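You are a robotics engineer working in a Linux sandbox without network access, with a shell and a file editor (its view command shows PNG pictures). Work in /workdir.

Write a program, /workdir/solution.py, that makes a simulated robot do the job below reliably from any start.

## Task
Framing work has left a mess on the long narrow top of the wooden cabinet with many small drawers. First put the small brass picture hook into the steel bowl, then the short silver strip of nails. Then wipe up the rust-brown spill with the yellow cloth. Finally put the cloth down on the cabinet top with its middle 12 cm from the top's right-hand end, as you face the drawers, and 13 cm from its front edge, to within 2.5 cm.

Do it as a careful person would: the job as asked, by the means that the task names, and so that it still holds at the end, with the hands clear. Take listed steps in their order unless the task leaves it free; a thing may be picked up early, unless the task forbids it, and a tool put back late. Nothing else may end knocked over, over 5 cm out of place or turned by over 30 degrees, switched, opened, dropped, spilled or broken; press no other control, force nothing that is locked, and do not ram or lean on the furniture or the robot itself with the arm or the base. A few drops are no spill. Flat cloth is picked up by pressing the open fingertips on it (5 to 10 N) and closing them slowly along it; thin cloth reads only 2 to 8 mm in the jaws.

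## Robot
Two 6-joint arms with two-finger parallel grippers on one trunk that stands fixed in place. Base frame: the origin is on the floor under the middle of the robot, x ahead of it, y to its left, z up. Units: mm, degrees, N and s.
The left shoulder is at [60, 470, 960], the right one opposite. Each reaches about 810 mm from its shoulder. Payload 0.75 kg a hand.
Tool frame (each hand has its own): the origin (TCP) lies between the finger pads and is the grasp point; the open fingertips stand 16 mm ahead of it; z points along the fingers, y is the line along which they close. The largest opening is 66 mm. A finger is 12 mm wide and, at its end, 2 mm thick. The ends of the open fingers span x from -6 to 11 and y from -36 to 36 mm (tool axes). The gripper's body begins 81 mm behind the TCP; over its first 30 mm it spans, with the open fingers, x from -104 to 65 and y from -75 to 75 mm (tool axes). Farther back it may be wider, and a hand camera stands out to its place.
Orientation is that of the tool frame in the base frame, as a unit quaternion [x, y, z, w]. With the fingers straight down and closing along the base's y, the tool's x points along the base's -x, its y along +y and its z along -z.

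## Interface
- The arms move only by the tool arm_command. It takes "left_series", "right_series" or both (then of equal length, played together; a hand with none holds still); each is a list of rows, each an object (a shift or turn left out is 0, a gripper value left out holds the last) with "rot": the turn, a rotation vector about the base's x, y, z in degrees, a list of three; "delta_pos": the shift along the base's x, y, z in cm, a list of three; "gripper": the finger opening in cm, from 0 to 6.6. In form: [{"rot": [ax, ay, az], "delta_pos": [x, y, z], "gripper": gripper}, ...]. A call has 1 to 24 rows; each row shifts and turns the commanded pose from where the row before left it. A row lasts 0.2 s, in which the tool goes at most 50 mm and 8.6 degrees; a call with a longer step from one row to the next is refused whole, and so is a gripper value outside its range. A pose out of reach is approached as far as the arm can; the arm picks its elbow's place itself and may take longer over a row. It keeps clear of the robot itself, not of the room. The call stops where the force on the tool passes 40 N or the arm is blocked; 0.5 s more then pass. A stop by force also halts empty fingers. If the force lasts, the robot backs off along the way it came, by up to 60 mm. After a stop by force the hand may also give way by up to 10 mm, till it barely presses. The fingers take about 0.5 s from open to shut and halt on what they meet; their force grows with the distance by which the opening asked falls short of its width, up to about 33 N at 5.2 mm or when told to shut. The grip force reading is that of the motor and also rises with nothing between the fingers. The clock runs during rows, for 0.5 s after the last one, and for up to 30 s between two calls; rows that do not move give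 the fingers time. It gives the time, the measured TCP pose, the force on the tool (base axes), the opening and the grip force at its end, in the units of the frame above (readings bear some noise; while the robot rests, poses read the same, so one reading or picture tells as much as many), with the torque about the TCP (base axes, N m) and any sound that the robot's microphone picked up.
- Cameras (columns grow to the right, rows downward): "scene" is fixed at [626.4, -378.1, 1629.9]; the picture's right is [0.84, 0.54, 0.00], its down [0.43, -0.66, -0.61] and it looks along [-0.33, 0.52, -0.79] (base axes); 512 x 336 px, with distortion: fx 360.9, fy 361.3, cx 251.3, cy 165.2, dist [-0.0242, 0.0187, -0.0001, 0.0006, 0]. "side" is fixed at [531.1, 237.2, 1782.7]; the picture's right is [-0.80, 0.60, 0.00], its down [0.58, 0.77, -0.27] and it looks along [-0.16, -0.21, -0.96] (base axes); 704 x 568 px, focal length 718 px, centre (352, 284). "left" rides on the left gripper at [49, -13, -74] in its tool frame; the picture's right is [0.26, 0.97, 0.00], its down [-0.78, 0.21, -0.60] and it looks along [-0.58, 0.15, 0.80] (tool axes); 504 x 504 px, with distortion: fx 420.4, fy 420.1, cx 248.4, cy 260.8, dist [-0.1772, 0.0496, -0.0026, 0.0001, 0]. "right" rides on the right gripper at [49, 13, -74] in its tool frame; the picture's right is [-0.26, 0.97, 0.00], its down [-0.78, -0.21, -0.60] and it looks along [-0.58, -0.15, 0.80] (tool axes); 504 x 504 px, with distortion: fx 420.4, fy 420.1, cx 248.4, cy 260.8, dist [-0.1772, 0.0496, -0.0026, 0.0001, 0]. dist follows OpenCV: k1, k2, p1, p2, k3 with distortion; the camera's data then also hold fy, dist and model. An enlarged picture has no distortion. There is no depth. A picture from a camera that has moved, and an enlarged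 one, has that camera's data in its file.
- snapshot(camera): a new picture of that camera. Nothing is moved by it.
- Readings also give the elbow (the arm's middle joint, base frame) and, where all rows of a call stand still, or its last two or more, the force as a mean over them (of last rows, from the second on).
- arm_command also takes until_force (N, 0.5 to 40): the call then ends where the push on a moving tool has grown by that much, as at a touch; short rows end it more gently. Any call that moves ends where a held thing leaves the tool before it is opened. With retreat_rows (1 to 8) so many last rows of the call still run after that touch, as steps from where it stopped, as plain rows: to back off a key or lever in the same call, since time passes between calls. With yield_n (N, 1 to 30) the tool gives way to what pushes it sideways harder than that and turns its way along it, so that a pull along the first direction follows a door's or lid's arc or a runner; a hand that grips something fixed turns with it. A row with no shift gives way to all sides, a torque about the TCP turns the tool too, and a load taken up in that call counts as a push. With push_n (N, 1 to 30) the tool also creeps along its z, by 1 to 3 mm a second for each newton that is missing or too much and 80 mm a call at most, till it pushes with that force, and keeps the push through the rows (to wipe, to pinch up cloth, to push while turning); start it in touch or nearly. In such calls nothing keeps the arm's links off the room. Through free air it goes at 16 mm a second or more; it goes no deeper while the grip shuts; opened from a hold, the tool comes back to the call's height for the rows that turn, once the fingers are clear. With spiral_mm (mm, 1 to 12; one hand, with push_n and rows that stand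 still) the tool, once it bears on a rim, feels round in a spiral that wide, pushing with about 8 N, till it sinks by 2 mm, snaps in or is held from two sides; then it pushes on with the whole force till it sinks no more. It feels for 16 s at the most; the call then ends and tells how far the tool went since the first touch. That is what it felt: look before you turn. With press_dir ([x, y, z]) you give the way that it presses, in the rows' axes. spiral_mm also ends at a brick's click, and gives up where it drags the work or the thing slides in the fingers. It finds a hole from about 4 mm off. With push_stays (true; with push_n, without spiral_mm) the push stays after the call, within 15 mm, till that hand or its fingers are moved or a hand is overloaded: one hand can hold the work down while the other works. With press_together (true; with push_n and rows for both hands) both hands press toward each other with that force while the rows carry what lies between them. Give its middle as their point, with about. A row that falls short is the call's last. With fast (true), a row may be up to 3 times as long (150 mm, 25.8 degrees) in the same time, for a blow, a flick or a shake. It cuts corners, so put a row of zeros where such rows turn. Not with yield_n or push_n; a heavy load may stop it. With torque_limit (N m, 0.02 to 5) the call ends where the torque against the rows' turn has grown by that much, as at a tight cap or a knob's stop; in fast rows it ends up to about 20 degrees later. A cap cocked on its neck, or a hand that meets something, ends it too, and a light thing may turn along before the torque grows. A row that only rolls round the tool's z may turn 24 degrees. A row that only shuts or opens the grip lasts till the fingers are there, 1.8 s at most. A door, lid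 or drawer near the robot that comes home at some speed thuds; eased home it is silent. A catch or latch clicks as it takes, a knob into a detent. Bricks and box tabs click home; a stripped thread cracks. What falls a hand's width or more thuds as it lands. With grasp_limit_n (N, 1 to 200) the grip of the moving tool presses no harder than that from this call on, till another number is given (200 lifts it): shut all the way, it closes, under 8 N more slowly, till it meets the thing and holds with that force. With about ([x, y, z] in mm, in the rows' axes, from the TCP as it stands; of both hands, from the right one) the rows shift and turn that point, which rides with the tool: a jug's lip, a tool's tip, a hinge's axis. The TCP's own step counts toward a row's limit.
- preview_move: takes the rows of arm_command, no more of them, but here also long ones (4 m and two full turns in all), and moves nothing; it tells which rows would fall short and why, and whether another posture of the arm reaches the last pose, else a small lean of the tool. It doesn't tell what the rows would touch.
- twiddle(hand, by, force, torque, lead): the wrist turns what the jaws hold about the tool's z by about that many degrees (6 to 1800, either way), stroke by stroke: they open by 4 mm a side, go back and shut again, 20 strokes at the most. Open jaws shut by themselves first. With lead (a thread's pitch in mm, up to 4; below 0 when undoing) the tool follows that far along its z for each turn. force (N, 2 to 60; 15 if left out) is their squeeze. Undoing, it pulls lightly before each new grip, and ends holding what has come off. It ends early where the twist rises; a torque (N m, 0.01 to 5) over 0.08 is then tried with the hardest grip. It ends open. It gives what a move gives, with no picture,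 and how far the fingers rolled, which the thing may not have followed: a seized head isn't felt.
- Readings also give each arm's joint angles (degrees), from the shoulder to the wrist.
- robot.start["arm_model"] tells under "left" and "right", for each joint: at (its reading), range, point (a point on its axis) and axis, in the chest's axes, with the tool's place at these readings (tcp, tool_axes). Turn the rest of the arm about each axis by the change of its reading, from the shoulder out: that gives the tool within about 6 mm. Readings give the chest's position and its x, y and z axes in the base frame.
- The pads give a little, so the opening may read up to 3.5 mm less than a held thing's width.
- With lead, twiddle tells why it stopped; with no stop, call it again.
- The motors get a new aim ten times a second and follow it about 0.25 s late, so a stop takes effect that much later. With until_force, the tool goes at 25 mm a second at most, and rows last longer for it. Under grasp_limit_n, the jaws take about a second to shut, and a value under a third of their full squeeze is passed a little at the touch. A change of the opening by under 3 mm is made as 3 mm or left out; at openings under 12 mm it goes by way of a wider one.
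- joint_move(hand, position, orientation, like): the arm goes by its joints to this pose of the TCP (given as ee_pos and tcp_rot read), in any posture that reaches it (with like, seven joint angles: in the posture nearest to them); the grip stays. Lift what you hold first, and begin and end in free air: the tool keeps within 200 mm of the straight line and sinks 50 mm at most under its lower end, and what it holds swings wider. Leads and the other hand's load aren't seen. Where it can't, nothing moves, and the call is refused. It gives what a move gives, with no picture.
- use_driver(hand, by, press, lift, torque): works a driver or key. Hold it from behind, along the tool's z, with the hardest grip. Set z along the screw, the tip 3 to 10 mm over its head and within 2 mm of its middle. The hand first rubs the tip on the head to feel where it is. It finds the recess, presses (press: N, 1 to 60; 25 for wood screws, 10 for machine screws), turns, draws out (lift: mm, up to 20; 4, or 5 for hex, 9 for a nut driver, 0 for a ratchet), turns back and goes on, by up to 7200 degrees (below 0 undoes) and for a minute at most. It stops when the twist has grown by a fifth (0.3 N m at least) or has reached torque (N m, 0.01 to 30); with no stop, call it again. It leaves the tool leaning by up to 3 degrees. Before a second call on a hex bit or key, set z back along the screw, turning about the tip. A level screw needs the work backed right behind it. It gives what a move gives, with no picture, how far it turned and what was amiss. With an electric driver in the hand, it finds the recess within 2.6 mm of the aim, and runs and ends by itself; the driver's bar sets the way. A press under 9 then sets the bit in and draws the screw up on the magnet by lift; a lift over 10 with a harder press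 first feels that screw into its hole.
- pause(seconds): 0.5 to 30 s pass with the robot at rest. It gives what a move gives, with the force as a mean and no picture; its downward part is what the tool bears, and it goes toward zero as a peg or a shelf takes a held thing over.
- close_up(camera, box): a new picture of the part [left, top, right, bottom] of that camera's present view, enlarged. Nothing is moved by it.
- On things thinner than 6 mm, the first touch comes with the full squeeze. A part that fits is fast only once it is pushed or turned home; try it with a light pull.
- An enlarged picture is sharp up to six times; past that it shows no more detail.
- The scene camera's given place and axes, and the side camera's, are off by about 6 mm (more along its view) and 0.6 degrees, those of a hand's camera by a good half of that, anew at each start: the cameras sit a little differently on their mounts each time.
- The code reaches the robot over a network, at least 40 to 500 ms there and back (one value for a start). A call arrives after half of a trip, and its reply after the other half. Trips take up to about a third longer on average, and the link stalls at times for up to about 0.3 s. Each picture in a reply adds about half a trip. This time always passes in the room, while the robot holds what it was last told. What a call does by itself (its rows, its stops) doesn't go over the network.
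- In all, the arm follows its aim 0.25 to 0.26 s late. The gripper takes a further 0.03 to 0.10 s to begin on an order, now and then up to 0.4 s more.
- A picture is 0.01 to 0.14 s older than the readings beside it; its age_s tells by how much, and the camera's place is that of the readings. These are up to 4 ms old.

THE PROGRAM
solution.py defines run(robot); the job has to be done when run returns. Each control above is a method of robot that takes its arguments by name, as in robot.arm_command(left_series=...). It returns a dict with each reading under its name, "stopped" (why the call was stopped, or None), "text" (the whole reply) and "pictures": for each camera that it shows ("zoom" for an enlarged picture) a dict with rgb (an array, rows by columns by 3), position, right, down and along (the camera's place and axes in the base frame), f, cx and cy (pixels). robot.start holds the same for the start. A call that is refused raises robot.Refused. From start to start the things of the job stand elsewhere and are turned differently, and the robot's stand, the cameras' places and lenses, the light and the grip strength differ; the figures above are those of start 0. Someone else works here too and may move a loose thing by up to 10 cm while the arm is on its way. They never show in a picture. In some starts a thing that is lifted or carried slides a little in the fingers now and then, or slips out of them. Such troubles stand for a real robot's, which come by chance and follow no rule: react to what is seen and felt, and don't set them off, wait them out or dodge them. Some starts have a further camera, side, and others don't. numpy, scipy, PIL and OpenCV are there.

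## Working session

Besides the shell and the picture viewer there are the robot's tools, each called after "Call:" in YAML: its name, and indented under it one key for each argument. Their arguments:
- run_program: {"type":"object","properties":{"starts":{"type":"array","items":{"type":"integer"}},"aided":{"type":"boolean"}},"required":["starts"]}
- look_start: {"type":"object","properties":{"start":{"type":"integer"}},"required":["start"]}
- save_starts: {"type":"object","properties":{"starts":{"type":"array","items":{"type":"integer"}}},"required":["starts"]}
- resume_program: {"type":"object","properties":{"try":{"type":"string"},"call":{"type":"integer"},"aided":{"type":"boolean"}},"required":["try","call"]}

Start 0 reads:
clock: 0.0
left_ee_pos: [308.2, 175.7, 1104.9]
left_tcp_rot: [0.0, 1.0, 0.004, -0.004]
left_ft_force: [-0.4, 0.2, -0.8]
left_moment: [-0.04, -0.02, 0.01]
left_width: 66.1
left_gripper_force: 0.1
left_joint angles: [49.9, 6.3, 0.0, 73.6, 0.0, 100.9, 49.8]
left_elbow: [119.1, 400.1, 1252.1]
right_ee_pos: [266.5, -114.9, 1104.5]
right_tcp_rot: [0.0, 1.0, -0.004, -0.003]
right_ft_force: [0.4, -0.5, 1.6]
right_moment: [-0.03, 0.02, -0.01]
right_width: 66.1
right_gripper_force: 0.0
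right_joint angles: [59.8, 11.8, 0.0, 66.2, 0.0, 102.6, 59.8]
right_elbow: [119.9, -367.0, 1242.0]
chest position: [-0.2, -0.1, 959.8]
chest axes: [[1.0, 0.0, 0.0], [0.0, 1.0, 0.0], [0.0, 0.0, 1.0]]
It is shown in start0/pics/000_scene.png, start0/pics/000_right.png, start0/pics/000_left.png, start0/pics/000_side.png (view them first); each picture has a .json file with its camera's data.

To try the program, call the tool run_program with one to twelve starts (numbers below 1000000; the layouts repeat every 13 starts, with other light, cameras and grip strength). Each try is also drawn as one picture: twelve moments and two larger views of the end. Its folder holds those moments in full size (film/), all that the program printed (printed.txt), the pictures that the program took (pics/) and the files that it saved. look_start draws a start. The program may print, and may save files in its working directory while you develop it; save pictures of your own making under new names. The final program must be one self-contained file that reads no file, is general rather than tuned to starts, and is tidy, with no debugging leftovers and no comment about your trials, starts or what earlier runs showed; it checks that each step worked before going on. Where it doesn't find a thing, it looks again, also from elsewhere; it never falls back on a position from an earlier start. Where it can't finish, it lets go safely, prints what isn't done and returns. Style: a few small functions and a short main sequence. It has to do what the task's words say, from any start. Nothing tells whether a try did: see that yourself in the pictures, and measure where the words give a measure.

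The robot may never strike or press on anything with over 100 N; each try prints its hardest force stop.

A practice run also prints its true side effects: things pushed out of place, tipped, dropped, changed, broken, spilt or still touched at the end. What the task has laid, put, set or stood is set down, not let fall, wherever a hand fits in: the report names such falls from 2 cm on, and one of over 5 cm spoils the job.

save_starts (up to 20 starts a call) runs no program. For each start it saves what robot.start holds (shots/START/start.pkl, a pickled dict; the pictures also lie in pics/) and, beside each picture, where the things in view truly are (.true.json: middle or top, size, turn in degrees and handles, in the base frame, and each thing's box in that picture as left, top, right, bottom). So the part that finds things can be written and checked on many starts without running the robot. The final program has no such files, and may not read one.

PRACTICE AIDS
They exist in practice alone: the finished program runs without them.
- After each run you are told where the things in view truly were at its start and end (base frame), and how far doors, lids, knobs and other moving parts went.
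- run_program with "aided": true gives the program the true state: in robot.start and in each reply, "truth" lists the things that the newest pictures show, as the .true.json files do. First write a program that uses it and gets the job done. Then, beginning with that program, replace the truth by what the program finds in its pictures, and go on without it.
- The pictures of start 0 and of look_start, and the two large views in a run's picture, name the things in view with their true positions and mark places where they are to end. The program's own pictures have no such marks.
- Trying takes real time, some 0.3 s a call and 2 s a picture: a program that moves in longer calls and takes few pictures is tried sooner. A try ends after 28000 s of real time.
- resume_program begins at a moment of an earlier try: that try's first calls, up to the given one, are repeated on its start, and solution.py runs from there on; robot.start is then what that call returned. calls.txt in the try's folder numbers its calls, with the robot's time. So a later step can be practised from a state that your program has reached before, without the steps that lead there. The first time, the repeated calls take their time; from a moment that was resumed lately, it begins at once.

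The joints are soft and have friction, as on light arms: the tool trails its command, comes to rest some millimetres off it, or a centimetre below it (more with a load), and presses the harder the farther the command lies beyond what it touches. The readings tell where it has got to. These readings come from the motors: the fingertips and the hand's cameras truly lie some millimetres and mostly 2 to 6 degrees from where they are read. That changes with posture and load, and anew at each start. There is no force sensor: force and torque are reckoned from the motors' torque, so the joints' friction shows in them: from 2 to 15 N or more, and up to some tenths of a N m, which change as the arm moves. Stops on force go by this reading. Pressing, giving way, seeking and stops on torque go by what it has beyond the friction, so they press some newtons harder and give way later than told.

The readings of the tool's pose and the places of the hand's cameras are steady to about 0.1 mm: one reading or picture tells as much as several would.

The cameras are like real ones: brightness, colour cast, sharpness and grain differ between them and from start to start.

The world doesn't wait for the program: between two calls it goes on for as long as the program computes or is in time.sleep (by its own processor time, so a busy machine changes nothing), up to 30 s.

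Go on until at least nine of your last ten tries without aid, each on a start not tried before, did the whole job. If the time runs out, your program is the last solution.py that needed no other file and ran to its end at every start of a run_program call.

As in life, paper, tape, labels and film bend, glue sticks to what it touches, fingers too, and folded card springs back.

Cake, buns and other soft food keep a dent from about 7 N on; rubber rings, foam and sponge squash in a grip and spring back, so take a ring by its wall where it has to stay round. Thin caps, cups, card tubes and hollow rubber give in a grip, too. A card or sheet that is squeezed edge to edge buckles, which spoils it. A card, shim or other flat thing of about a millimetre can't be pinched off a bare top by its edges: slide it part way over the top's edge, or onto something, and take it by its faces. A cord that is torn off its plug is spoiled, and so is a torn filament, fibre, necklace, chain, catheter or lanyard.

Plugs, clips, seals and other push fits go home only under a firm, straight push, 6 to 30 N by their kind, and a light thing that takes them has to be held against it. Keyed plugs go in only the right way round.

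```bash
cd /workdir; ls -laR . | head -50; cat start0/pics/*.json; nproc; free -g; python3 -c "import cv2, scipy, numpy; print(cv2.__version__, scipy.__version__, numpy.__version__)"; pip list 2>/dev/null
```

```text
.:
total 16
drwxr-xr-x  4 agent agent 4096 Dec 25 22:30 .
drwxr-xr-x 22 root  root  4096 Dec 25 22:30 ..
drwxr-xr-x  2 agent agent 4096 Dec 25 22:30 pics
drwxr-xr-x  3 agent agent 4096 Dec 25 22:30 start0

./pics:
total 8
drwxr-xr-x 2 agent agent 4096 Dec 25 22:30 .
drwxr-xr-x 4 agent agent 4096 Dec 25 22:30 ..

./start0:
total 12
drwxr-xr-x 3 agent agent 4096 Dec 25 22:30 .
drwxr-xr-x 4 agent agent 4096 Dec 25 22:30 ..
drwxr-xr-x 2 agent agent 4096 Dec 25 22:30 pics

./start0/pics:
total 1612
drwxr-xr-x 2 agent agent   4096 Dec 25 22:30 .
drwxr-xr-x 3 agent agent   4096 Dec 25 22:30 ..
-rw-r--r-- 1 agent agent    275 Jan  1  1970 000_left.json
-rw-r--r-- 1 agent agent 392166 Jan  1  1970 000_left.png
-rw-r--r-- 1 agent agent    276 Jan  1  1970 000_right.json
-rw-r--r-- 1 agent agent 321547 Jan  1  1970 000_right.png
-rw-r--r-- 1 agent agent    273 Jan  1  1970 000_scene.json
-rw-r--r-- 1 agent agent 282596 Jan  1  1970 000_scene.png
-rw-r--r-- 1 agent agent    194 Jan  1  1970 000_side.json
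-rw-r--r-- 1 agent agent 624272 Jan  1  1970 000_side.png
{"position": [261.0, 162.2, 1179.3], "right": [-0.2559, 0.9667, 0.0117], "down": [0.7809, 0.1995, 0.5919], "along": [0.5698, 0.1606, -0.8059], "f": 420.4, "cx": 248.4, "cy": 260.8, "fy": 420.1, "dist": [-0.1772, 0.0496, -0.0026, 0.0001, 0], "model": "radial", "age_s": 0.091}{"position": [219.2, -100.5, 1178.7], "right": [0.2567, 0.9665, -0.0093], "down": [0.7786, -0.201, 0.5944], "along": [0.5727, -0.1599, -0.804], "f": 420.4, "cx": 248.4, "cy": 260.8, "fy": 420.1, "dist": [-0.1772, 0.0496, -0.0026, 0.0001, 0], "model": "radial", "age_s": 0.094}{"position": [626.4, -378.1, 1629.9], "right": [0.8417, 0.54, 0.0], "down": [0.4266, -0.6649, -0.6132], "along": [-0.3311, 0.5161, -0.7899], "f": 360.9, "cx": 251.3, "cy": 165.2, "fy": 361.3, "dist": [-0.0242, 0.0187, -0.0001, 0.0006, 0], "model": "radial", "age_s": 0.092}{"position": [531.1, 237.2, 1782.7], "right": [-0.8002, 0.5998, 0.0], "down": [0.578, 0.771, -0.2674], "along": [-0.1604, -0.2139, -0.9636], "f": 717.9, "cx": 352.0, "cy": 284.0, "age_s": 0.095}2
               total        used        free      shared  buff/cache   available
Mem:               3           0           3           0           0           3
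Swap:              0           0           0
4.12.0 1.16.1 2.3.5
```

View /workdir/start0/pics/000_scene.png

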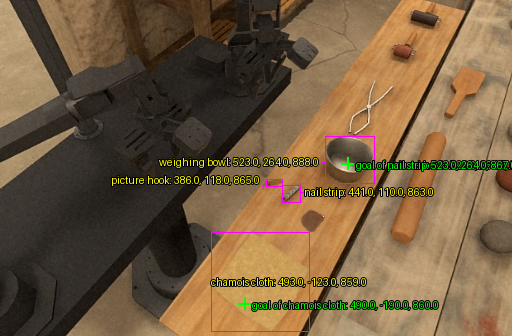

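View /workdir/start0/pics/000_side.png

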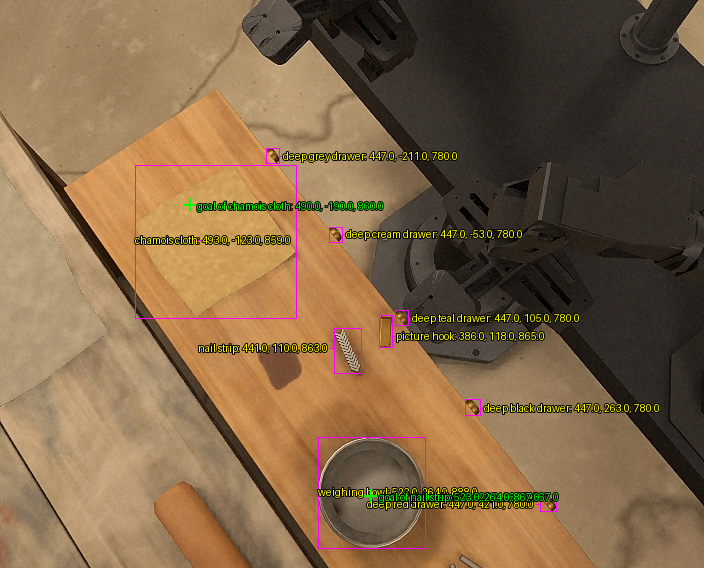

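View /workdir/start0/pics/000_left.png

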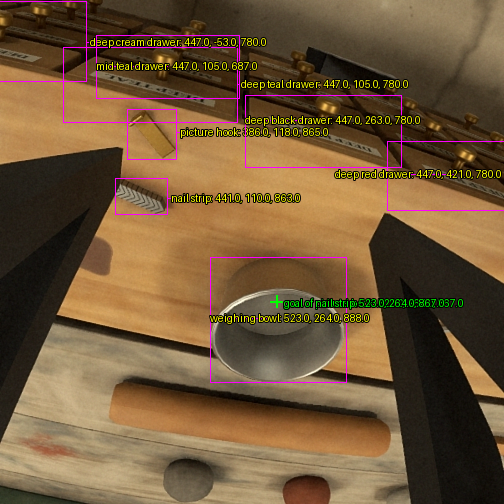

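View /workdir/start0/pics/000_right.png

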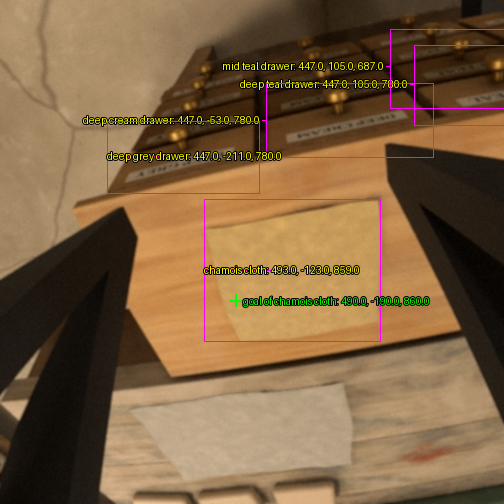

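Call:
save_starts:
  starts: [0,1,2,3,4,5,6,7,8,9,10,11,12,13,14,15,16,17,18,19]

```text
shots/0: start.pkl, pics/000_scene.true.json, pics/000_right.true.json, pics/000_left.true.json, pics/000_side.true.json
shots/1: start.pkl, pics/000_scene.true.json, pics/000_right.true.json, pics/000_left.true.json, pics/000_side.true.json
shots/2: start.pkl, pics/000_scene.true.json, pics/000_right.true.json, pics/000_left.true.json, pics/000_side.true.json
shots/3: start.pkl, pics/000_scene.true.json, pics/000_right.true.json, pics/000_left.true.json, pics/000_side.true.json
shots/4: start.pkl, pics/000_scene.true.json, pics/000_right.true.json, pics/000_left.true.json, pics/000_side.true.json
shots/5: start.pkl, pics/000_scene.true.json, pics/000_right.true.json, pics/000_left.true.json, pics/000_side.true.json
shots/6: start.pkl, pics/000_scene.true.json, pics/000_right.true.json, pics/000_left.true.json, pics/000_side.true.json
shots/7: start.pkl, pics/000_scene.true.json, pics/000_right.true.json, pics/000_left.true.json, pics/000_side.true.json
shots/8: start.pkl, pics/000_scene.true.json, pics/000_right.true.json, pics/000_left.true.json, pics/000_side.true.json
shots/9: start.pkl, pics/000_scene.true.json, pics/000_right.true.json, pics/000_left.true.json, pics/000_side.true.json
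shots/10: start.pkl, pics/000_scene.true.json, pics/000_right.true.json, pics/000_left.true.json, pics/000_side.true.json
shots/11: start.pkl, pics/000_scene.true.json, pics/000_right.true.json, pics/000_left.true.json, pics/000_side.true.json
shots/12: start.pkl, pics/000_scene.true.json, pics/000_right.true.json, pics/000_left.true.json, pics/000_side.true.json
shots/13: start.pkl, pics/000_scene.true.json, pics/000_right.true.json, pics/000_left.true.json, pics/000_side.true.json
shots/14: start.pkl, pics/000_scene.true.json, pics/000_right.true.json, pics/000_left.true.json, pics/000_side.true.json
shots/15: start.pkl, pics/000_scene.true.json, pics/000_right.true.json, pics/000_left.true.json, pics/000_side.true.json
shots/16: start.pkl, pics/000_scene.true.json, pics/000_right.true.json, pics/000_left.true.json, pics/000_side.true.json
shots/17: start.pkl, pics/000_scene.true.json, pics/000_right.true.json, pics/000_left.true.json, pics/000_side.true.json
shots/18: start.pkl, pics/000_scene.true.json, pics/000_right.true.json, pics/000_left.true.json, pics/000_side.true.json
shots/19: start.pkl, pics/000_scene.true.json, pics/000_right.true.json, pics/000_left.true.json, pics/000_side.true.json
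```

```bash
cd /workdir; ls shots/0 shots/0/pics shots/1/pics; cat shots/0/pics/000_scene.true.json; echo; cat shots/0/pics/000_side.true.json | head -c 1500; python3 -c "
import pickle
s=pickle.load(open('shots/0/start.pkl','rb'))
for k,v in s.items():
    if k=='pictures':
        for c,p in v.items(): print(c,{a:(b if a!='rgb' else b.shape) for a,b in p.items()})
    else: print(k,repr(v))
"
```

```text
shots/0:
pics
start.pkl

shots/0/pics:
000_left.json
000_left.png
000_left.true.json
000_right.json
000_right.png
000_right.true.json
000_scene.json
000_scene.png
000_scene.true.json
000_side.json
000_side.png
000_side.true.json

shots/1/pics:
000_left.json
000_left.png
000_left.true.json
000_right.json
000_right.png
000_right.true.json
000_scene.json
000_scene.png
000_scene.true.json
000_side.json
000_side.png
000_side.true.json
{"time_s": 0.0, "things": [{"name": "picture hook", "centre": [386.0, 118.0, 865.0], "size": [40.0, 14.0, 14.0], "yaw": -131.0, "tilt": 0, "foot_top_z": [858.0, 872.0], "box": [266, 179, 282, 186]}, {"name": "weighing bowl", "centre": [523.0, 264.0, 888.0], "size": [120.0, 114.0, 60.0], "yaw": -70.0, "tilt": 0, "foot_top_z": [858.0, 918.0], "box": [325, 136, 374, 183]}, {"name": "nail strip", "centre": [441.0, 110.0, 863.0], "size": [60.0, 12.0, 10.0], "yaw": 78.0, "tilt": 0, "foot_top_z": [858.0, 868.0], "box": [282, 185, 300, 202]}, {"name": "chamois cloth", "centre": [493.0, -123.0, 859.0], "corners": [[572.0, -46.0, 859.0], [415.0, -40.0, 864.0], [410.0, -196.0, 859.0], [567.0, -204.0, 860.0]], "top_z": 864.0, "own_corners": [[415.0, -40.0, 864.0], [410.0, -196.0, 859.0], [567.0, -204.0, 860.0], [572.0, -46.0, 859.0]], "lies_open": 1.0, "box": [211, 232, 309, 331]}, {"name": "glaze library top", "top": [490.0, 500.0, 858.0], "size": [1580.0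, 220.0], "yaw": -90.0}, {"name": "deep teal drawer", "centre": [447.0, 105.0, 780.0], "handles": [[342.0, 105.0, 778.0]], "moves": "slides", "axis": [-1.0, 0.0, 0.0], "now": 0.0, "shut_open": [0.0, 172.0]}, {"name": "deep black drawer", "centre": [447.0, 263.0, 780.0], "handles": [[342.0, 263.0, 778.0]], "moves": "slides", "axis": [-1.0, 0.0, 0.0], "now": 0.0, "shut_open": [0.0, 172.0]}, {"name": "deep cream drawer", "centre": [447.0, -53.0, 780.0], "handles": [[342.0, -53.0, 778.0]], "moves": "slides", "axis": [-1.0, 0.0, 0.0], "now": 0.0, "shut_open": [0.0, 172.0]}, {"name": "deep grey drawer", "centre": [447.0, -211.0, 780.0], "handles": [[342.0, -211.0, 778.0]], "moves": "slides", "axis": [-1.0, 0.0, 0.0], "now": 0.0, "shut_open": [0.0, 172.0]}, {"name": "deep red drawer", "centre": [447.0, 421.0, 780.0], "handles": [[342.0, 421.0, 778.0]], "moves": "slides", "axis": [-1.0, 0.0, 0.0], "now": 0.0, "shut_open": [0.0, 172.0]}, {"name": "mid teal drawer", "centre": [447.0, 105.0, 687.0], "handles": [[342.0, 105.0, 685.0]], "moves": "slides", "axis": [-1.0, 0.0, 0.0], "now": 0.0, "shut_open": [0.0, 172.0]}]}
{"time_s": 0.0, "things": [{"name": "picture hook", "centre": [386.0, 118.0, 865.0], "size": [40.0, 14.0, 14.0], "yaw": -131.0, "tilt": 0, "foot_top_z": [858.0, 872.0], "box": [379, 315, 392, 347]}, {"name": "weighing bowl", "centre": [523.0, 264.0, 888.0], "size": [120.0, 114.0, 60.0], "yaw": -70.0, "tilt": 0, "foot_top_z": [858.0, 918.0], "box": [318, 437, 425, 548]}, {"name": "nail strip", "centre": [441.0, 110.0, 863.0], "size": [60.0, 12.0, 10.0], "yaw": 78.0, "tilt": 0, "foot_top_z": [858.0, 868.0], "box": [334, 328, 361, 373]}, {"name": "chamois cloth", "centre": [493.0, -123.0, 859.0], "corners": [[572.0, -46.0, 859.0], [415.0, -40.0, 864.0], [410.0, -196.0,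 859.0], [567.0, -204.0, 860.0]], "top_z": 864.0, "own_corners": [[415.0, -40.0, 864.0], [410.0, -196.0, 859.0], [567.0, -204.0, 860.0], [572.0, -46.0, 859.0]], "lies_open": 1.0, "box": [135, 165, 296, 318]}, {"name": "glaze library top", "top": [490.0, 500.0, 858.0], "size": [1580.0, 220.0], "yaw": -90.0}, {"name": "deep teal drawer", "centre": [447.0, 105.0, 780.0], "handles": [[342.0, 105.0, 778.0]], "moves": "slides", "axis": [-1.0, 0.0, 0.0], "now": 0.0, "shut_open": [0.0, 172.0], "box": [395, 310, 408, 325]}, {"name": "deep black drawer", "centre": [447.0, 263.0, 780.0], "handles": [[342.0, 263.0, 778.0]], "moves": "slides", "axis": [-1.0, 0.0, 0.0], "now": 0.0, "shut_open": [0.0, 172.0], "box": [465, 399, 480, 415]}, {"name": "deep cream drawer", "centre": [447.0, -53.0, 780.0], "handles": [[342.0, -53.0, 77stopped None
text 'clock: 0.0\nleft_ee_pos: [308.2, 175.7, 1104.9]\nleft_tcp_rot: [0.0, 1.0, 0.004, -0.004]\nleft_ft_force: [-0.4, 0.2, -0.8]\nleft_moment: [-0.04, -0.02, 0.01]\nleft_width: 66.1\nleft_gripper_force: 0.1\nleft_joint angles: [49.9, 6.3, 0.0, 73.6, 0.0, 100.9, 49.8]\nleft_elbow: [119.1, 400.1, 1252.1]\nright_ee_pos: [266.5, -114.9, 1104.5]\nright_tcp_rot: [0.0, 1.0, -0.004, -0.003]\nright_ft_force: [0.4, -0.5, 1.6]\nright_moment: [-0.03, 0.02, -0.01]\nright_width: 66.1\nright_gripper_force: 0.0\nright_joint angles: [59.8, 11.8, 0.0, 66.2, 0.0, 102.6, 59.8]\nright_elbow: [119.9, -367.0, 1242.0]\nchest position: [-0.2, -0.1, 959.8]\nchest axes: [[1.0, 0.0, 0.0], [0.0, 1.0, 0.0], [0.0, 0.0, 1.0]]'
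clock 0.0
left_ee_pos [308.2, 175.7, 1104.9]
left_tcp_rot [0.0, 1.0, 0.004, -0.004]
left_ft_force [-0.4, 0.2, -0.8]
left_moment [-0.04, -0.02, 0.01]
left_width 66.1
left_gripper_force 0.1
left_joint angles [49.9, 6.3, 0.0, 73.6, 0.0, 100.9, 49.8]
left_elbow [119.1, 400.1, 1252.1]
right_ee_pos [266.5, -114.9, 1104.5]
right_tcp_rot [0.0, 1.0, -0.004, -0.003]
right_ft_force [0.4, -0.5, 1.6]
right_moment [-0.03, 0.02, -0.01]
right_width 66.1
right_gripper_force 0.0
right_joint angles [59.8, 11.8, 0.0, 66.2, 0.0, 102.6, 59.8]
right_elbow [119.9, -367.0, 1242.0]
chest position [-0.2, -0.1, 959.8]
chest axes [[1.0, 0.0, 0.0], [0.0, 1.0, 0.0], [0.0, 0.0, 1.0]]
scene {'position': array([ 626.4, -378.1, 1629.9]), 'right': array([0.8417, 0.54  , 0.    ]), 'down': array([ 0.4266, -0.6649, -0.6132]), 'along': array([-0.3311,  0.5161, -0.7899]), 'f': 360.9, 'cx': 251.3, 'cy': 165.2, 'fy': 361.3, 'dist': array([-0.0242,  0.0187, -0.0001,  0.0006,  0.    ]), 'model': 'radial', 'age_s': 0.092, 'rgb': (336, 512, 3)}
right {'position': array([ 219.2, -100.5, 1178.7]), 'right': array([ 0.2567,  0.9665, -0.0093]), 'down': array([ 0.7786, -0.201 ,  0.5944]), 'along': array([ 0.5727, -0.1599, -0.804 ]), 'f': 420.4, 'cx': 248.4, 'cy': 260.8, 'fy': 420.1, 'dist': array([-1.772e-01,  4.960e-02, -2.600e-03,  1.000e-04,  0.000e+00]), 'model': 'radial', 'age_s': 0.094, 'rgb': (504, 504, 3)}
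left {'position': array([ 261. ,  162.2, 1179.3]), 'right': array([-0.2559,  0.9667,  0.0117]), 'down': array([0.7809, 0.1995, 0.5919]), 'along': array([ 0.5698,  0.1606, -0.8059]), 'f': 420.4, 'cx': 248.4, 'cy': 260.8, 'fy': 420.1, 'dist': array([-1.772e-01,  4.960e-02, -2.600e-03,  1.000e-04,  0.000e+00]), 'model': 'radial', 'age_s': 0.091, 'rgb': (504, 504, 3)}
side {'position': array([ 531.1,  237.2, 1782.7]), 'right': array([-0.8002,  0.5998,  0.    ]), 'down': array([ 0.578 ,  0.771 , -0.2674]), 'along': array([-0.1604, -0.2139, -0.9636]), 'f': 717.9, 'cx': 352.0, 'cy': 284.0, 'age_s': 0.095, 'rgb': (568, 704, 3)}
arm_model {'left': {'at': [49.86, 6.3, 0.0, 73.56, 0.03, 100.86, 49.82], 'range': [[-175.0, 175.0], [-104.0, 70.0], [0.0, 0.0], [2.0, 178.0], [-175.0, 175.0], [-105.0, 126.0], [-175.0, 175.0]], 'point': [[60.0, 470.0, -48.0], [60.0, 470.0, 0.0], [60.0, 470.0, 0.0], [119.4, 399.6, 291.7], [246.3, 249.1, 326.9], [309.8, 173.8, 344.5], [308.9, 174.8, 239.7]], 'axis': [[0.0, 0.0, -1.0], [0.7644, 0.6447, 0.0], [0.0, 0.0, 0.0], [0.7644, 0.6447, 0.0], [-0.6346, 0.7525, -0.176], [0.7645, 0.6446, -0.0005], [0.0085, -0.0094, 0.9999]], 'slides': [False, False, False, False, False, False, False], 'tcp': [308.2, 175.7, 144.7], 'tool_axes': [[-1.0, -0.0002, 0.0077], [-0.0001, 1.0, 0.0094], [-0.0077, 0.0094, -0.9999]]}, 'right': {'at': [59.85, 11.76, 0.0, 66.19, 0.02, 102.62, 59.82], 'range': [[-175.0, 175.0], [-104.0, 70.0], [0.0, 0.0], [2.0, 178.0], [-175.0, 175.0], [-105.0, 126.0], [-175.0, 175.0]], 'point': [[60.0, -470.0, -48.1], [60.0, -470.0, 0.0], [60.0, -470.0, 0.0], [120.0, -366.7, 281.6], [218.2, -197.6, 323.3], [267.4, -113.0, 344.2], [266.8, -113.9, 239.4]], 'axis': [[0.0, 0.0, 1.0], [-0.8647, 0.5023, 0.0], [0.0, 0.0, 0.0], [-0.8647, 0.5023, 0.0], [0.4912,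 0.8457, 0.2087], [-0.8647, 0.5022, 0.0003], [-0.0053, -0.0086, -1.0]], 'slides': [False, False, False, False, False, False, False], 'tcp': [266.4, -114.7, 144.4], 'tool_axes': [[-1.0, 0.0002, 0.0045], [0.0002, 1.0, -0.0086], [-0.0045, -0.0086, -1.0]]}}
```

```bash
cd /workdir; cat > summ.py <<'E'
import pickle,json,glob,sys
import numpy as np
for i in map(int,sys.argv[1:]):
    s=pickle.load(open(f'shots/{i}/start.pkl','rb'))
    T={}
    for f in glob.glob(f'shots/{i}/pics/*.true.json'):
        for t in json.load(open(f))['things']: T[t['name']]=t
    print('==',i,list(s['pictures']), s['left_ee_pos'], s['right_ee_pos'], s['chest position'], 'scene',s['pictures']['scene']['position'], s['pictures']['scene']['rgb'].shape, s['pictures'].get('side',{}).get('position'))
    for n,t in T.items():
        if 'drawer' in n: continue
        print('   ',n,{k:v for k,v in t.items() if k not in('name','box','own_corners')})
E
python3 summ.py $(seq 0 19)
```

```text
== 0 ['scene', 'right', 'left', 'side'] [308.2, 175.7, 1104.9] [266.5, -114.9, 1104.5] [-0.2, -0.1, 959.8] scene [ 626.4 -378.1 1629.9] (336, 512, 3) [ 531.1  237.2 1782.7]
    picture hook {'centre': [386.0, 118.0, 865.0], 'size': [40.0, 14.0, 14.0], 'yaw': -131.0, 'tilt': 0, 'foot_top_z': [858.0, 872.0]}
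    weighing bowl {'centre': [523.0, 264.0, 888.0], 'size': [120.0, 114.0, 60.0], 'yaw': -70.0, 'tilt': 0, 'foot_top_z': [858.0, 918.0]}
    nail strip {'centre': [441.0, 110.0, 863.0], 'size': [60.0, 12.0, 10.0], 'yaw': 78.0, 'tilt': 0, 'foot_top_z': [858.0, 868.0]}
    chamois cloth {'centre': [493.0, -123.0, 859.0], 'corners': [[572.0, -46.0, 859.0], [415.0, -40.0, 864.0], [410.0, -196.0, 859.0], [567.0, -204.0, 860.0]], 'top_z': 864.0, 'lies_open': 1.0}
    glaze library top {'top': [490.0, 500.0, 858.0], 'size': [1580.0, 220.0], 'yaw': -90.0}
== 1 ['scene', 'right', 'left', 'side'] [310.5, 736.1, 1095.4] [281.7, -69.3, 1127.1] [0.1, -0.1, 960.0] scene [1227.  1003.1 1725.1] (336, 512, 3) [ 696.2   41.5 1922. ]
    picture hook {'centre': [473.0, 122.0, 865.0], 'size': [40.0, 14.0, 14.0], 'yaw': 140.0, 'tilt': 0, 'foot_top_z': [858.0, 872.0]}
    weighing bowl {'centre': [577.0, 275.0, 888.0], 'size': [120.0, 114.0, 60.0], 'yaw': 91.0, 'tilt': 0, 'foot_top_z': [858.0, 918.0]}
    nail strip {'centre': [423.0, 54.0, 863.0], 'size': [60.0, 12.0, 10.0], 'yaw': -111.0, 'tilt': 0, 'foot_top_z': [858.0, 868.0]}
    chamois cloth {'centre': [543.0, -123.0, 859.0], 'corners': [[622.0, -46.0, 859.0], [465.0, -40.0, 864.0], [460.0, -196.0, 859.0], [617.0, -204.0, 860.0]], 'top_z': 864.0, 'lies_open': 1.0}
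    glaze library top {'top': [540.0, 500.0, 858.0], 'size': [1580.0, 220.0], 'yaw': -90.0}
    brayer roller {'centre': [540.0, 850.0, 878.0], 'moves': 'turns', 'axis': [1.0, 0.0, 0.0], 'pivot': [540.0, 850.0, 878.0], 'now': 0.3, 'shut_open': [0.0, 360.0]}
    narrow ink brayer {'centre': [540.0, 924.0, 870.0], 'size': [153.0, 83.0, 23.0], 'yaw': -90.0, 'tilt': 0, 'foot_top_z': [858.0, 882.0]}
    dipping tongs {'centre': [538.0, 524.0, 862.0], 'size': [272.0, 65.0, 11.0], 'yaw': -90.0, 'tilt': 0, 'foot_top_z': [857.0, 867.0]}
    dipping tongs leg {'centre': [541.0, 521.0, 862.0], 'moves': 'turns', 'axis': [0.0, 0.0, -1.0], 'pivot': [540.0, 520.0, 857.0], 'now': 0.0, 'shut_open': [0.0, 40.0]}
== 2 ['scene', 'right', 'left', 'side'] [306.4, 178.9, 1104.9] [280.4, -74.8, 1104.2] [-0.1, 0.0, 960.0] scene [ 817.4 -258.8 1571.8] (336, 512, 3) [ 579.5  254.3 1775.9]
    picture hook {'centre': [417.0, 108.0, 865.0], 'size': [40.0, 14.0, 14.0], 'yaw': 178.0, 'tilt': 0, 'foot_top_z': [858.0, 872.0]}
    weighing bowl {'centre': [431.0, 312.0, 888.0], 'size': [120.0, 114.0, 60.0], 'yaw': 93.0, 'tilt': 0, 'foot_top_z': [858.0, 918.0]}
    nail strip {'centre': [460.0, 9.0, 863.0], 'size': [60.0, 12.0, 10.0], 'yaw': -180.0, 'tilt': 0, 'foot_top_z': [858.0, 868.0]}
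    chamois cloth {'centre': [493.0, -123.0, 859.0], 'corners': [[572.0, -46.0, 859.0], [415.0, -40.0, 864.0], [410.0, -196.0, 859.0], [567.0, -204.0, 860.0]], 'top_z': 864.0, 'lies_open': 1.0}
    glaze library top {'top': [490.0, 500.0, 858.0], 'size': [1580.0, 220.0], 'yaw': -90.0}
== 3 ['scene', 'right', 'left', 'side'] [313.6, 165.7, 1104.2] [282.0, -68.3, 1104.3] [0.0, 0.1, 959.9] scene [ 470.1 -381.  1676. ] (336, 512, 3) [ 685.   368.5 2099. ]
    picture hook {'centre': [465.0, 173.0, 865.0], 'size': [40.0, 14.0, 14.0], 'yaw': 0.0, 'tilt': 0, 'foot_top_z': [858.0, 872.0]}
    weighing bowl {'centre': [476.0, 282.0, 888.0], 'size': [120.0, 114.0, 60.0], 'yaw': -44.0, 'tilt': 0, 'foot_top_z': [858.0, 918.0]}
    nail strip {'centre': [481.0, 12.0, 863.0], 'size': [60.0, 12.0, 10.0], 'yaw': -57.0, 'tilt': 0, 'foot_top_z': [858.0, 868.0]}
    chamois cloth {'centre': [543.0, -123.0, 859.0], 'corners': [[622.0, -47.0, 859.0], [465.0, -40.0, 864.0], [460.0, -196.0, 859.0], [617.0, -204.0, 860.0]], 'top_z': 864.0, 'lies_open': 1.0}
    glaze library top {'top': [540.0, 500.0, 858.0], 'size': [1580.0, 220.0], 'yaw': -90.0}
== 4 ['scene', 'right', 'left', 'side'] [268.5, 110.1, 1104.4] [264.0, -120.1, 1104.9] [-0.1, -0.0, 959.9] scene [ 917.9  -40.8 1575.5] (336, 512, 3) [ 328.1  -91.3 1816.5]
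    picture hook {'centre': [435.0, 77.0, 865.0], 'size': [40.0, 14.0, 14.0], 'yaw': 149.0, 'tilt': 0, 'foot_top_z': [858.0, 872.0]}
    weighing bowl {'centre': [469.0, 208.0, 888.0], 'size': [120.0, 114.0, 60.0], 'yaw': -136.0, 'tilt': 0, 'foot_top_z': [858.0, 918.0]}
    nail strip {'centre': [403.0, 9.0, 863.0], 'size': [60.0, 12.0, 10.0], 'yaw': -156.0, 'tilt': 0, 'foot_top_z': [858.0, 868.0]}
    chamois cloth {'centre': [493.0, -173.0, 859.0], 'corners': [[572.0, -97.0, 859.0], [415.0, -90.0, 864.0], [410.0, -246.0, 859.0], [567.0, -254.0, 860.0]], 'top_z': 864.0, 'lies_open': 1.0}
    glaze library top {'top': [490.0, 450.0, 858.0], 'size': [1580.0, 220.0], 'yaw': -90.0}
== 5 ['scene', 'right', 'left', 'side'] [269.2, 107.8, 1104.6] [267.7, -110.8, 1104.8] [0.1, 0.1, 960.0] scene [ 952.3  150.9 1515.3] (336, 512, 3) [ 511.5 -210.7 1752.7]
    picture hook {'centre': [380.0, 231.0, 865.0], 'size': [40.0, 14.0, 14.0], 'yaw': 40.0, 'tilt': 0, 'foot_top_z': [858.0, 872.0]}
    weighing bowl {'centre': [533.0, 204.0, 888.0], 'size': [120.0, 114.0, 60.0], 'yaw': -17.0, 'tilt': 0, 'foot_top_z': [858.0, 918.0]}
    nail strip {'centre': [386.0, -9.0, 863.0], 'size': [60.0, 12.0, 10.0], 'yaw': 50.0, 'tilt': 0, 'foot_top_z': [858.0, 868.0]}
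    chamois cloth {'centre': [493.0, -123.0, 859.0], 'corners': [[572.0, -46.0, 859.0], [415.0, -40.0, 864.0], [410.0, -196.0, 859.0], [567.0, -204.0, 860.0]], 'top_z': 864.0, 'lies_open': 1.0}
    glaze library top {'top': [490.0, 500.0, 858.0], 'size': [1580.0, 220.0], 'yaw': -90.0}
== 6 ['scene', 'right', 'left', 'side'] [268.3, 110.9, 1105.0] [307.0, -176.7, 1104.5] [-0.0, 0.0, 960.2] scene [1036.3  221.  1447.1] (336, 512, 3) [ 217.8  183.1 1778.1]
    picture hook {'centre': [427.0, 187.0, 865.0], 'size': [40.0, 14.0, 14.0], 'yaw': 27.0, 'tilt': 0, 'foot_top_z': [858.0, 872.0]}
    weighing bowl {'centre': [559.0, 206.0, 888.0], 'size': [120.0, 114.0, 60.0], 'yaw': 121.0, 'tilt': 0, 'foot_top_z': [858.0, 918.0]}
    nail strip {'centre': [452.0, -72.0, 863.0], 'size': [60.0, 12.0, 10.0], 'yaw': -22.0, 'tilt': 0, 'foot_top_z': [858.0, 868.0]}
    chamois cloth {'centre': [543.0, -173.0, 859.0], 'corners': [[622.0, -96.0, 859.0], [465.0, -90.0, 864.0], [460.0, -246.0, 859.0], [617.0, -254.0, 860.0]], 'top_z': 864.0, 'lies_open': 1.0}
    glaze library top {'top': [540.0, 450.0, 858.0], 'size': [1580.0, 220.0], 'yaw': -90.0}
== 7 ['scene', 'right', 'left', 'side'] [281.6, 71.7, 1104.1] [262.6, -123.2, 1134.3] [0.0, 0.1, 960.0] scene [ 665.8 -530.3 1491.4] (336, 512, 3) [ 498.6  286.9 1779.7]
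    picture hook {'centre': [394.0, 68.0, 865.0], 'size': [40.0, 14.0, 14.0], 'yaw': -129.0, 'tilt': 0, 'foot_top_z': [858.0, 872.0]}
    weighing bowl {'centre': [442.0, 223.0, 888.0], 'size': [120.0, 114.0, 60.0], 'yaw': -142.0, 'tilt': 0, 'foot_top_z': [858.0, 918.0]}
    nail strip {'centre': [444.0, -68.0, 863.0], 'size': [60.0, 12.0, 10.0], 'yaw': -5.0, 'tilt': 0, 'foot_top_z': [858.0, 868.0]}
    chamois cloth {'centre': [493.0, -173.0, 859.0], 'corners': [[572.0, -97.0, 859.0], [415.0, -90.0, 864.0], [410.0, -246.0, 859.0], [567.0, -254.0, 860.0]], 'top_z': 864.0, 'lies_open': 1.0}
    glaze library top {'top': [490.0, 450.0, 858.0], 'size': [1580.0, 220.0], 'yaw': -90.0}
== 8 ['scene', 'right', 'left', 'side'] [307.3, 739.6, 1091.8] [276.3, -87.7, 1104.3] [0.1, -0.1, 959.8] scene [1015.9  386.1 1752.8] (336, 512, 3) [ 361.4  122.6 1982.4]
    picture hook {'centre': [510.0, 176.0, 865.0], 'size': [40.0, 14.0, 14.0], 'yaw': 100.0, 'tilt': 0, 'foot_top_z': [858.0, 872.0]}
    weighing bowl {'centre': [520.0, 287.0, 888.0], 'size': [120.0, 114.0, 60.0], 'yaw': -111.0, 'tilt': 0, 'foot_top_z': [858.0, 918.0]}
    nail strip {'centre': [456.0, 32.0, 863.0], 'size': [60.0, 12.0, 10.0], 'yaw': 125.0, 'tilt': 0, 'foot_top_z': [858.0, 868.0]}
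    chamois cloth {'centre': [543.0, -123.0, 859.0], 'corners': [[622.0, -46.0, 859.0], [465.0, -40.0, 864.0], [460.0, -196.0, 859.0], [617.0, -204.0, 860.0]], 'top_z': 864.0, 'lies_open': 1.0}
    glaze library top {'top': [540.0, 500.0, 858.0], 'size': [1580.0, 220.0], 'yaw': -90.0}
    brayer roller {'centre': [540.0, 850.0, 878.0], 'moves': 'turns', 'axis': [1.0, 0.0, 0.0], 'pivot': [540.0, 850.0, 878.0], 'now': 0.3, 'shut_open': [0.0, 360.0]}
    narrow ink brayer {'centre': [540.0, 924.0, 870.0], 'size': [153.0, 83.0, 23.0], 'yaw': -90.0, 'tilt': 0, 'foot_top_z': [858.0, 882.0]}
    dipping tongs {'centre': [538.0, 524.0, 862.0], 'size': [272.0, 65.0, 11.0], 'yaw': -90.0, 'tilt': 0, 'foot_top_z': [857.0, 867.0]}
    dipping tongs leg {'centre': [541.0, 521.0, 862.0], 'moves': 'turns', 'axis': [0.0, 0.0, -1.0], 'pivot': [540.0, 520.0, 857.0], 'now': 0.0, 'shut_open': [0.0, 40.0]}
== 9 ['scene', 'right', 'left', 'side'] [259.0, 130.7, 1104.8] [267.3, -113.2, 1104.3] [0.1, -0.1, 960.0] scene [ 983.9  229.4 1513.1] (336, 512, 3) [ 526.8 -126.  1787.5]
    picture hook {'centre': [431.0, 102.0, 865.0], 'size': [40.0, 14.0, 14.0], 'yaw': 17.0, 'tilt': 0, 'foot_top_z': [858.0, 872.0]}
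    weighing bowl {'centre': [587.0, 189.0, 888.0], 'size': [120.0, 114.0, 60.0], 'yaw': 48.0, 'tilt': 0, 'foot_top_z': [858.0, 918.0]}
    nail strip {'centre': [444.0, 34.0, 863.0], 'size': [60.0, 12.0, 10.0], 'yaw': -59.0, 'tilt': 0, 'foot_top_z': [858.0, 868.0]}
    chamois cloth {'centre': [543.0, -173.0, 859.0], 'corners': [[622.0, -97.0, 859.0], [465.0, -90.0, 864.0], [460.0, -246.0, 859.0], [617.0, -254.0, 860.0]], 'top_z': 864.0, 'lies_open': 1.0}
    glaze library top {'top': [540.0, 450.0, 858.0], 'size': [1580.0, 220.0], 'yaw': -90.0}
== 10 ['scene', 'right', 'left', 'side'] [266.8, 114.6, 1104.0] [260.7, -128.1, 1104.7] [0.1, -0.1, 960.1] scene [ 715.3  505.1 1523.9] (336, 512, 3) [ 363.4   76.4 1821. ]
    picture hook {'centre': [412.0, 87.0, 865.0], 'size': [40.0, 14.0, 14.0], 'yaw': 5.0, 'tilt': 0, 'foot_top_z': [858.0, 872.0]}
    weighing bowl {'centre': [487.0, 209.0, 888.0], 'size': [120.0, 114.0, 60.0], 'yaw': -18.0, 'tilt': 0, 'foot_top_z': [858.0, 918.0]}
    nail strip {'centre': [385.0, 16.0, 863.0], 'size': [60.0, 12.0, 10.0], 'yaw': 99.0, 'tilt': 0, 'foot_top_z': [858.0, 868.0]}
    chamois cloth {'centre': [493.0, -173.0, 859.0], 'corners': [[572.0, -97.0, 859.0], [415.0, -90.0, 864.0], [410.0, -246.0, 859.0], [567.0, -254.0, 860.0]], 'top_z': 864.0, 'lies_open': 1.0}
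== 11 ['scene', 'right', 'left', 'side'] [273.3, 97.7, 1104.3] [270.0, -106.3, 1103.8] [-0.0, 0.1, 960.2] scene [ 994.6  209.4 1440.4] (336, 512, 3) [ 295.5  -55.4 1838.1]
    picture hook {'centre': [451.0, 78.0, 865.0], 'size': [40.0, 14.0, 14.0], 'yaw': 65.0, 'tilt': 0, 'foot_top_z': [858.0, 872.0]}
    weighing bowl {'centre': [433.0, 255.0, 888.0], 'size': [120.0, 114.0, 60.0], 'yaw': -166.0, 'tilt': 0, 'foot_top_z': [858.0, 918.0]}
    nail strip {'centre': [386.0, 107.0, 863.0], 'size': [60.0, 12.0, 10.0], 'yaw': -125.0, 'tilt': 0, 'foot_top_z': [858.0, 868.0]}
    chamois cloth {'centre': [493.0, -173.0, 859.0], 'corners': [[572.0, -97.0, 859.0], [415.0, -90.0, 864.0], [410.0, -246.0, 859.0], [567.0, -254.0, 860.0]], 'top_z': 864.0, 'lies_open': 1.0}
    glaze library top {'top': [490.0, 450.0, 858.0], 'size': [1580.0, 220.0], 'yaw': -90.0}
== 12 ['scene', 'right', 'left', 'side'] [264.5, 119.9, 1135.4] [261.9, -124.6, 1104.7] [-0.1, -0.1, 960.2] scene [ 990.    48.7 1459.6] (336, 512, 3) [ 496.5 -208.7 1774.9]
    picture hook {'centre': [425.0, -36.0, 865.0], 'size': [40.0, 14.0, 14.0], 'yaw': 146.0, 'tilt': 0, 'foot_top_z': [858.0, 872.0]}
    weighing bowl {'centre': [416.0, 211.0, 888.0], 'size': [120.0, 114.0, 60.0], 'yaw': -179.0, 'tilt': 0, 'foot_top_z': [858.0, 918.0]}
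    nail strip {'centre': [400.0, 25.0, 863.0], 'size': [60.0, 12.0, 10.0], 'yaw': 17.0, 'tilt': 0, 'foot_top_z': [858.0, 868.0]}
    chamois cloth {'centre': [493.0, -173.0, 859.0], 'corners': [[572.0, -97.0, 859.0], [415.0, -90.0, 864.0], [410.0, -246.0, 859.0], [567.0, -254.0, 860.0]], 'top_z': 864.0, 'lies_open': 1.0}
    glaze library top {'top': [490.0, 450.0, 858.0], 'size': [1580.0, 220.0], 'yaw': -90.0}
== 13 ['scene', 'right', 'left', 'side'] [314.2, 164.8, 1104.5] [269.6, -107.3, 1104.3] [0.1, -0.1, 960.1] scene [ 645.3 -352.1 1640.2] (336, 512, 3) [ 316.5  126.4 1817.6]
    picture hook {'centre': [386.0, 118.0, 865.0], 'size': [40.0, 14.0, 14.0], 'yaw': -131.0, 'tilt': 0, 'foot_top_z': [858.0, 872.0]}
    weighing bowl {'centre': [523.0, 264.0, 888.0], 'size': [120.0, 114.0, 60.0], 'yaw': -70.0, 'tilt': 0, 'foot_top_z': [858.0, 918.0]}
    nail strip {'centre': [441.0, 110.0, 863.0], 'size': [60.0, 12.0, 10.0], 'yaw': 78.0, 'tilt': 0, 'foot_top_z': [858.0, 868.0]}
    chamois cloth {'centre': [493.0, -123.0, 859.0], 'corners': [[572.0, -47.0, 859.0], [415.0, -40.0, 864.0], [410.0, -196.0, 859.0], [567.0, -204.0, 860.0]], 'top_z': 864.0, 'lies_open': 1.0}
    glaze library top {'top': [490.0, 500.0, 858.0], 'size': [1580.0, 220.0], 'yaw': -90.0}
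== 14 ['scene', 'right', 'left', 'side'] [303.2, 184.6, 1105.3] [272.3, -100.0, 1104.1] [-0.1, 0.2, 959.9] scene [ 731.6 -266.1 1685.2] (336, 512, 3) [ 567.   127.4 2172.2]
    picture hook {'centre': [473.0, 122.0, 865.0], 'size': [40.0, 14.0, 14.0], 'yaw': 140.0, 'tilt': 0, 'foot_top_z': [858.0, 872.0]}
    weighing bowl {'centre': [577.0, 275.0, 888.0], 'size': [120.0, 114.0, 60.0], 'yaw': 91.0, 'tilt': 0, 'foot_top_z': [858.0, 918.0]}
    nail strip {'centre': [423.0, 54.0, 863.0], 'size': [60.0, 12.0, 10.0], 'yaw': -111.0, 'tilt': 0, 'foot_top_z': [858.0, 868.0]}
    chamois cloth {'centre': [543.0, -123.0, 859.0], 'corners': [[622.0, -47.0, 859.0], [465.0, -40.0, 864.0], [460.0, -196.0, 859.0], [617.0, -204.0, 860.0]], 'top_z': 864.0, 'lies_open': 1.0}
    glaze library top {'top': [540.0, 500.0, 858.0], 'size': [1580.0, 220.0], 'yaw': -90.0}
== 15 ['scene', 'right', 'left', 'side'] [267.9, 111.6, 1104.8] [281.3, -71.6, 1104.4] [0.0, -0.0, 960.0] scene [ 695.  -353.6 1598.4] (336, 512, 3) [ 577.6  252.2 1777. ]
    picture hook {'centre': [417.0, 108.0, 865.0], 'size': [40.0, 14.0, 14.0], 'yaw': 178.0, 'tilt': 0, 'foot_top_z': [858.0, 872.0]}
    weighing bowl {'centre': [431.0, 312.0, 888.0], 'size': [120.0, 114.0, 60.0], 'yaw': 93.0, 'tilt': 0, 'foot_top_z': [858.0, 918.0]}
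    nail strip {'centre': [460.0, 9.0, 863.0], 'size': [60.0, 12.0, 10.0], 'yaw': -180.0, 'tilt': 0, 'foot_top_z': [858.0, 868.0]}
    chamois cloth {'centre': [493.0, -123.0, 859.0], 'corners': [[572.0, -47.0, 859.0], [415.0, -40.0, 864.0], [410.0, -196.0, 859.0], [567.0, -204.0, 860.0]], 'top_z': 864.0, 'lies_open': 1.0}
    glaze library top {'top': [490.0, 500.0, 858.0], 'size': [1580.0, 220.0], 'yaw': -90.0}
== 16 ['scene', 'right', 'left', 'side'] [315.3, 162.0, 1104.2] [280.1, -75.5, 1125.2] [-0.1, 0.0, 960.2] scene [1067.5   59.9 1436.8] (336, 512, 3) [ 507.5  362.9 1762.8]
    picture hook {'centre': [465.0, 173.0, 865.0], 'size': [40.0, 14.0, 14.0], 'yaw': 0.0, 'tilt': 0, 'foot_top_z': [858.0, 872.0]}
    weighing bowl {'centre': [476.0, 282.0, 888.0], 'size': [120.0, 114.0, 60.0], 'yaw': -44.0, 'tilt': 0, 'foot_top_z': [858.0, 918.0]}
    nail strip {'centre': [481.0, 12.0, 863.0], 'size': [60.0, 12.0, 10.0], 'yaw': -57.0, 'tilt': 0, 'foot_top_z': [858.0, 868.0]}
    chamois cloth {'centre': [543.0, -123.0, 859.0], 'corners': [[622.0, -47.0, 859.0], [465.0, -40.0, 864.0], [460.0, -196.0, 859.0], [617.0, -204.0, 860.0]], 'top_z': 864.0, 'lies_open': 1.0}
    glaze library top {'top': [540.0, 500.0, 858.0], 'size': [1580.0, 220.0], 'yaw': -90.0}
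== 17 ['scene', 'right', 'left', 'side'] [278.1, 83.2, 1104.0] [312.7, -166.0, 1104.9] [0.2, -0.0, 960.1] scene [ 578.   418.9 1677.9] (336, 512, 3) [ 423.4  -55.9 2170.6]
    picture hook {'centre': [435.0, 77.0, 865.0], 'size': [40.0, 14.0, 14.0], 'yaw': 149.0, 'tilt': 0, 'foot_top_z': [858.0, 872.0]}
    weighing bowl {'centre': [469.0, 208.0, 888.0], 'size': [120.0, 114.0, 60.0], 'yaw': -136.0, 'tilt': 0, 'foot_top_z': [858.0, 918.0]}
    nail strip {'centre': [403.0, 9.0, 863.0], 'size': [60.0, 12.0, 10.0], 'yaw': -156.0, 'tilt': 0, 'foot_top_z': [858.0, 868.0]}
    chamois cloth {'centre': [493.0, -173.0, 859.0], 'corners': [[572.0, -96.0, 859.0], [415.0, -90.0, 864.0], [410.0, -246.0, 859.0], [567.0, -254.0, 860.0]], 'top_z': 864.0, 'lies_open': 1.0}
    glaze library top {'top': [490.0, 450.0, 858.0], 'size': [1580.0, 220.0], 'yaw': -90.0}
== 18 ['scene', 'right', 'left', 'side'] [268.5, 109.8, 1104.2] [265.0, -117.9, 1105.1] [0.1, -0.0, 960.0] scene [ 649.5  489.6 1579.9] (336, 512, 3) [ 562.8 -173.6 1752.3]
    picture hook {'centre': [380.0, 231.0, 865.0], 'size': [40.0, 14.0, 14.0], 'yaw': 40.0, 'tilt': 0, 'foot_top_z': [858.0, 872.0]}
    weighing bowl {'centre': [533.0, 204.0, 888.0], 'size': [120.0, 114.0, 60.0], 'yaw': -17.0, 'tilt': 0, 'foot_top_z': [858.0, 918.0]}
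    nail strip {'centre': [386.0, -9.0, 863.0], 'size': [60.0, 12.0, 10.0], 'yaw': 50.0, 'tilt': 0, 'foot_top_z': [858.0, 868.0]}
    chamois cloth {'centre': [493.0, -123.0, 859.0], 'corners': [[572.0, -47.0, 859.0], [415.0, -40.0, 864.0], [410.0, -196.0, 859.0], [567.0, -204.0, 860.0]], 'top_z': 864.0, 'lies_open': 1.0}
    glaze library top {'top': [490.0, 500.0, 858.0], 'size': [1580.0, 220.0], 'yaw': -90.0}
== 19 ['scene', 'right', 'left', 'side'] [274.6, 94.5, 1104.1] [263.9, -120.8, 1104.5] [0.0, 0.1, 959.9] scene [ 876.2  223.6 1627.3] (336, 512, 3) [ 311.2  133.5 1805.7]
    picture hook {'centre': [427.0, 187.0, 865.0], 'size': [40.0, 14.0, 14.0], 'yaw': 27.0, 'tilt': 0, 'foot_top_z': [858.0, 872.0]}
    weighing bowl {'centre': [559.0, 206.0, 888.0], 'size': [120.0, 114.0, 60.0], 'yaw': 121.0, 'tilt': 0, 'foot_top_z': [858.0, 918.0]}
    nail strip {'centre': [452.0, -72.0, 863.0], 'size': [60.0, 12.0, 10.0], 'yaw': -22.0, 'tilt': 0, 'foot_top_z': [858.0, 868.0]}
    chamois cloth {'centre': [543.0, -173.0, 859.0], 'corners': [[622.0, -97.0, 859.0], [465.0, -90.0, 864.0], [460.0, -246.0, 859.0], [617.0, -254.0, 860.0]], 'top_z': 864.0, 'lies_open': 1.0}
    glaze library top {'top': [540.0, 450.0, 858.0], 'size': [1580.0, 220.0], 'yaw': -90.0}
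```

```bash
cd /workdir; mkdir -p v; cat > mont.py <<'E'
import pickle,sys,cv2,numpy as np
cam=sys.argv[1]; out=sys.argv[2]; cols=int(sys.argv[3]); ids=list(map(int,sys.argv[4:]))
ims=[]
for i in ids:
    s=pickle.load(open(f'shots/{i}/start.pkl','rb'))
    if cam not in s['pictures']: continue
    im=s['pictures'][cam]['rgb'][:,:,::-1].copy()
    cv2.putText(im,str(i),(5,20),0,0.7,(0,255,0),2); ims.append(im)
h=max(i.shape[0] for i in ims); w=max(i.shape[1] for i in ims)
rows=(len(ims)+cols-1)//cols
M=np.zeros((rows*h,cols*w,3),np.uint8)
for k,im in enumerate(ims): M[k//cols*h:k//cols*h+im.shape[0],k%cols*w:k%cols*w+im.shape[1]]=im
cv2.imwrite(out,M)
E
python3 mont.py scene v/scene.png 3 0 1 2 3 4 5 6 7 8 9 10 11 12 13 14; python3 mont.py left v/left.png 4 $(seq 1 12); python3 mont.py right v/right.png 4 $(seq 1 12)
```

```text
(no output)
```

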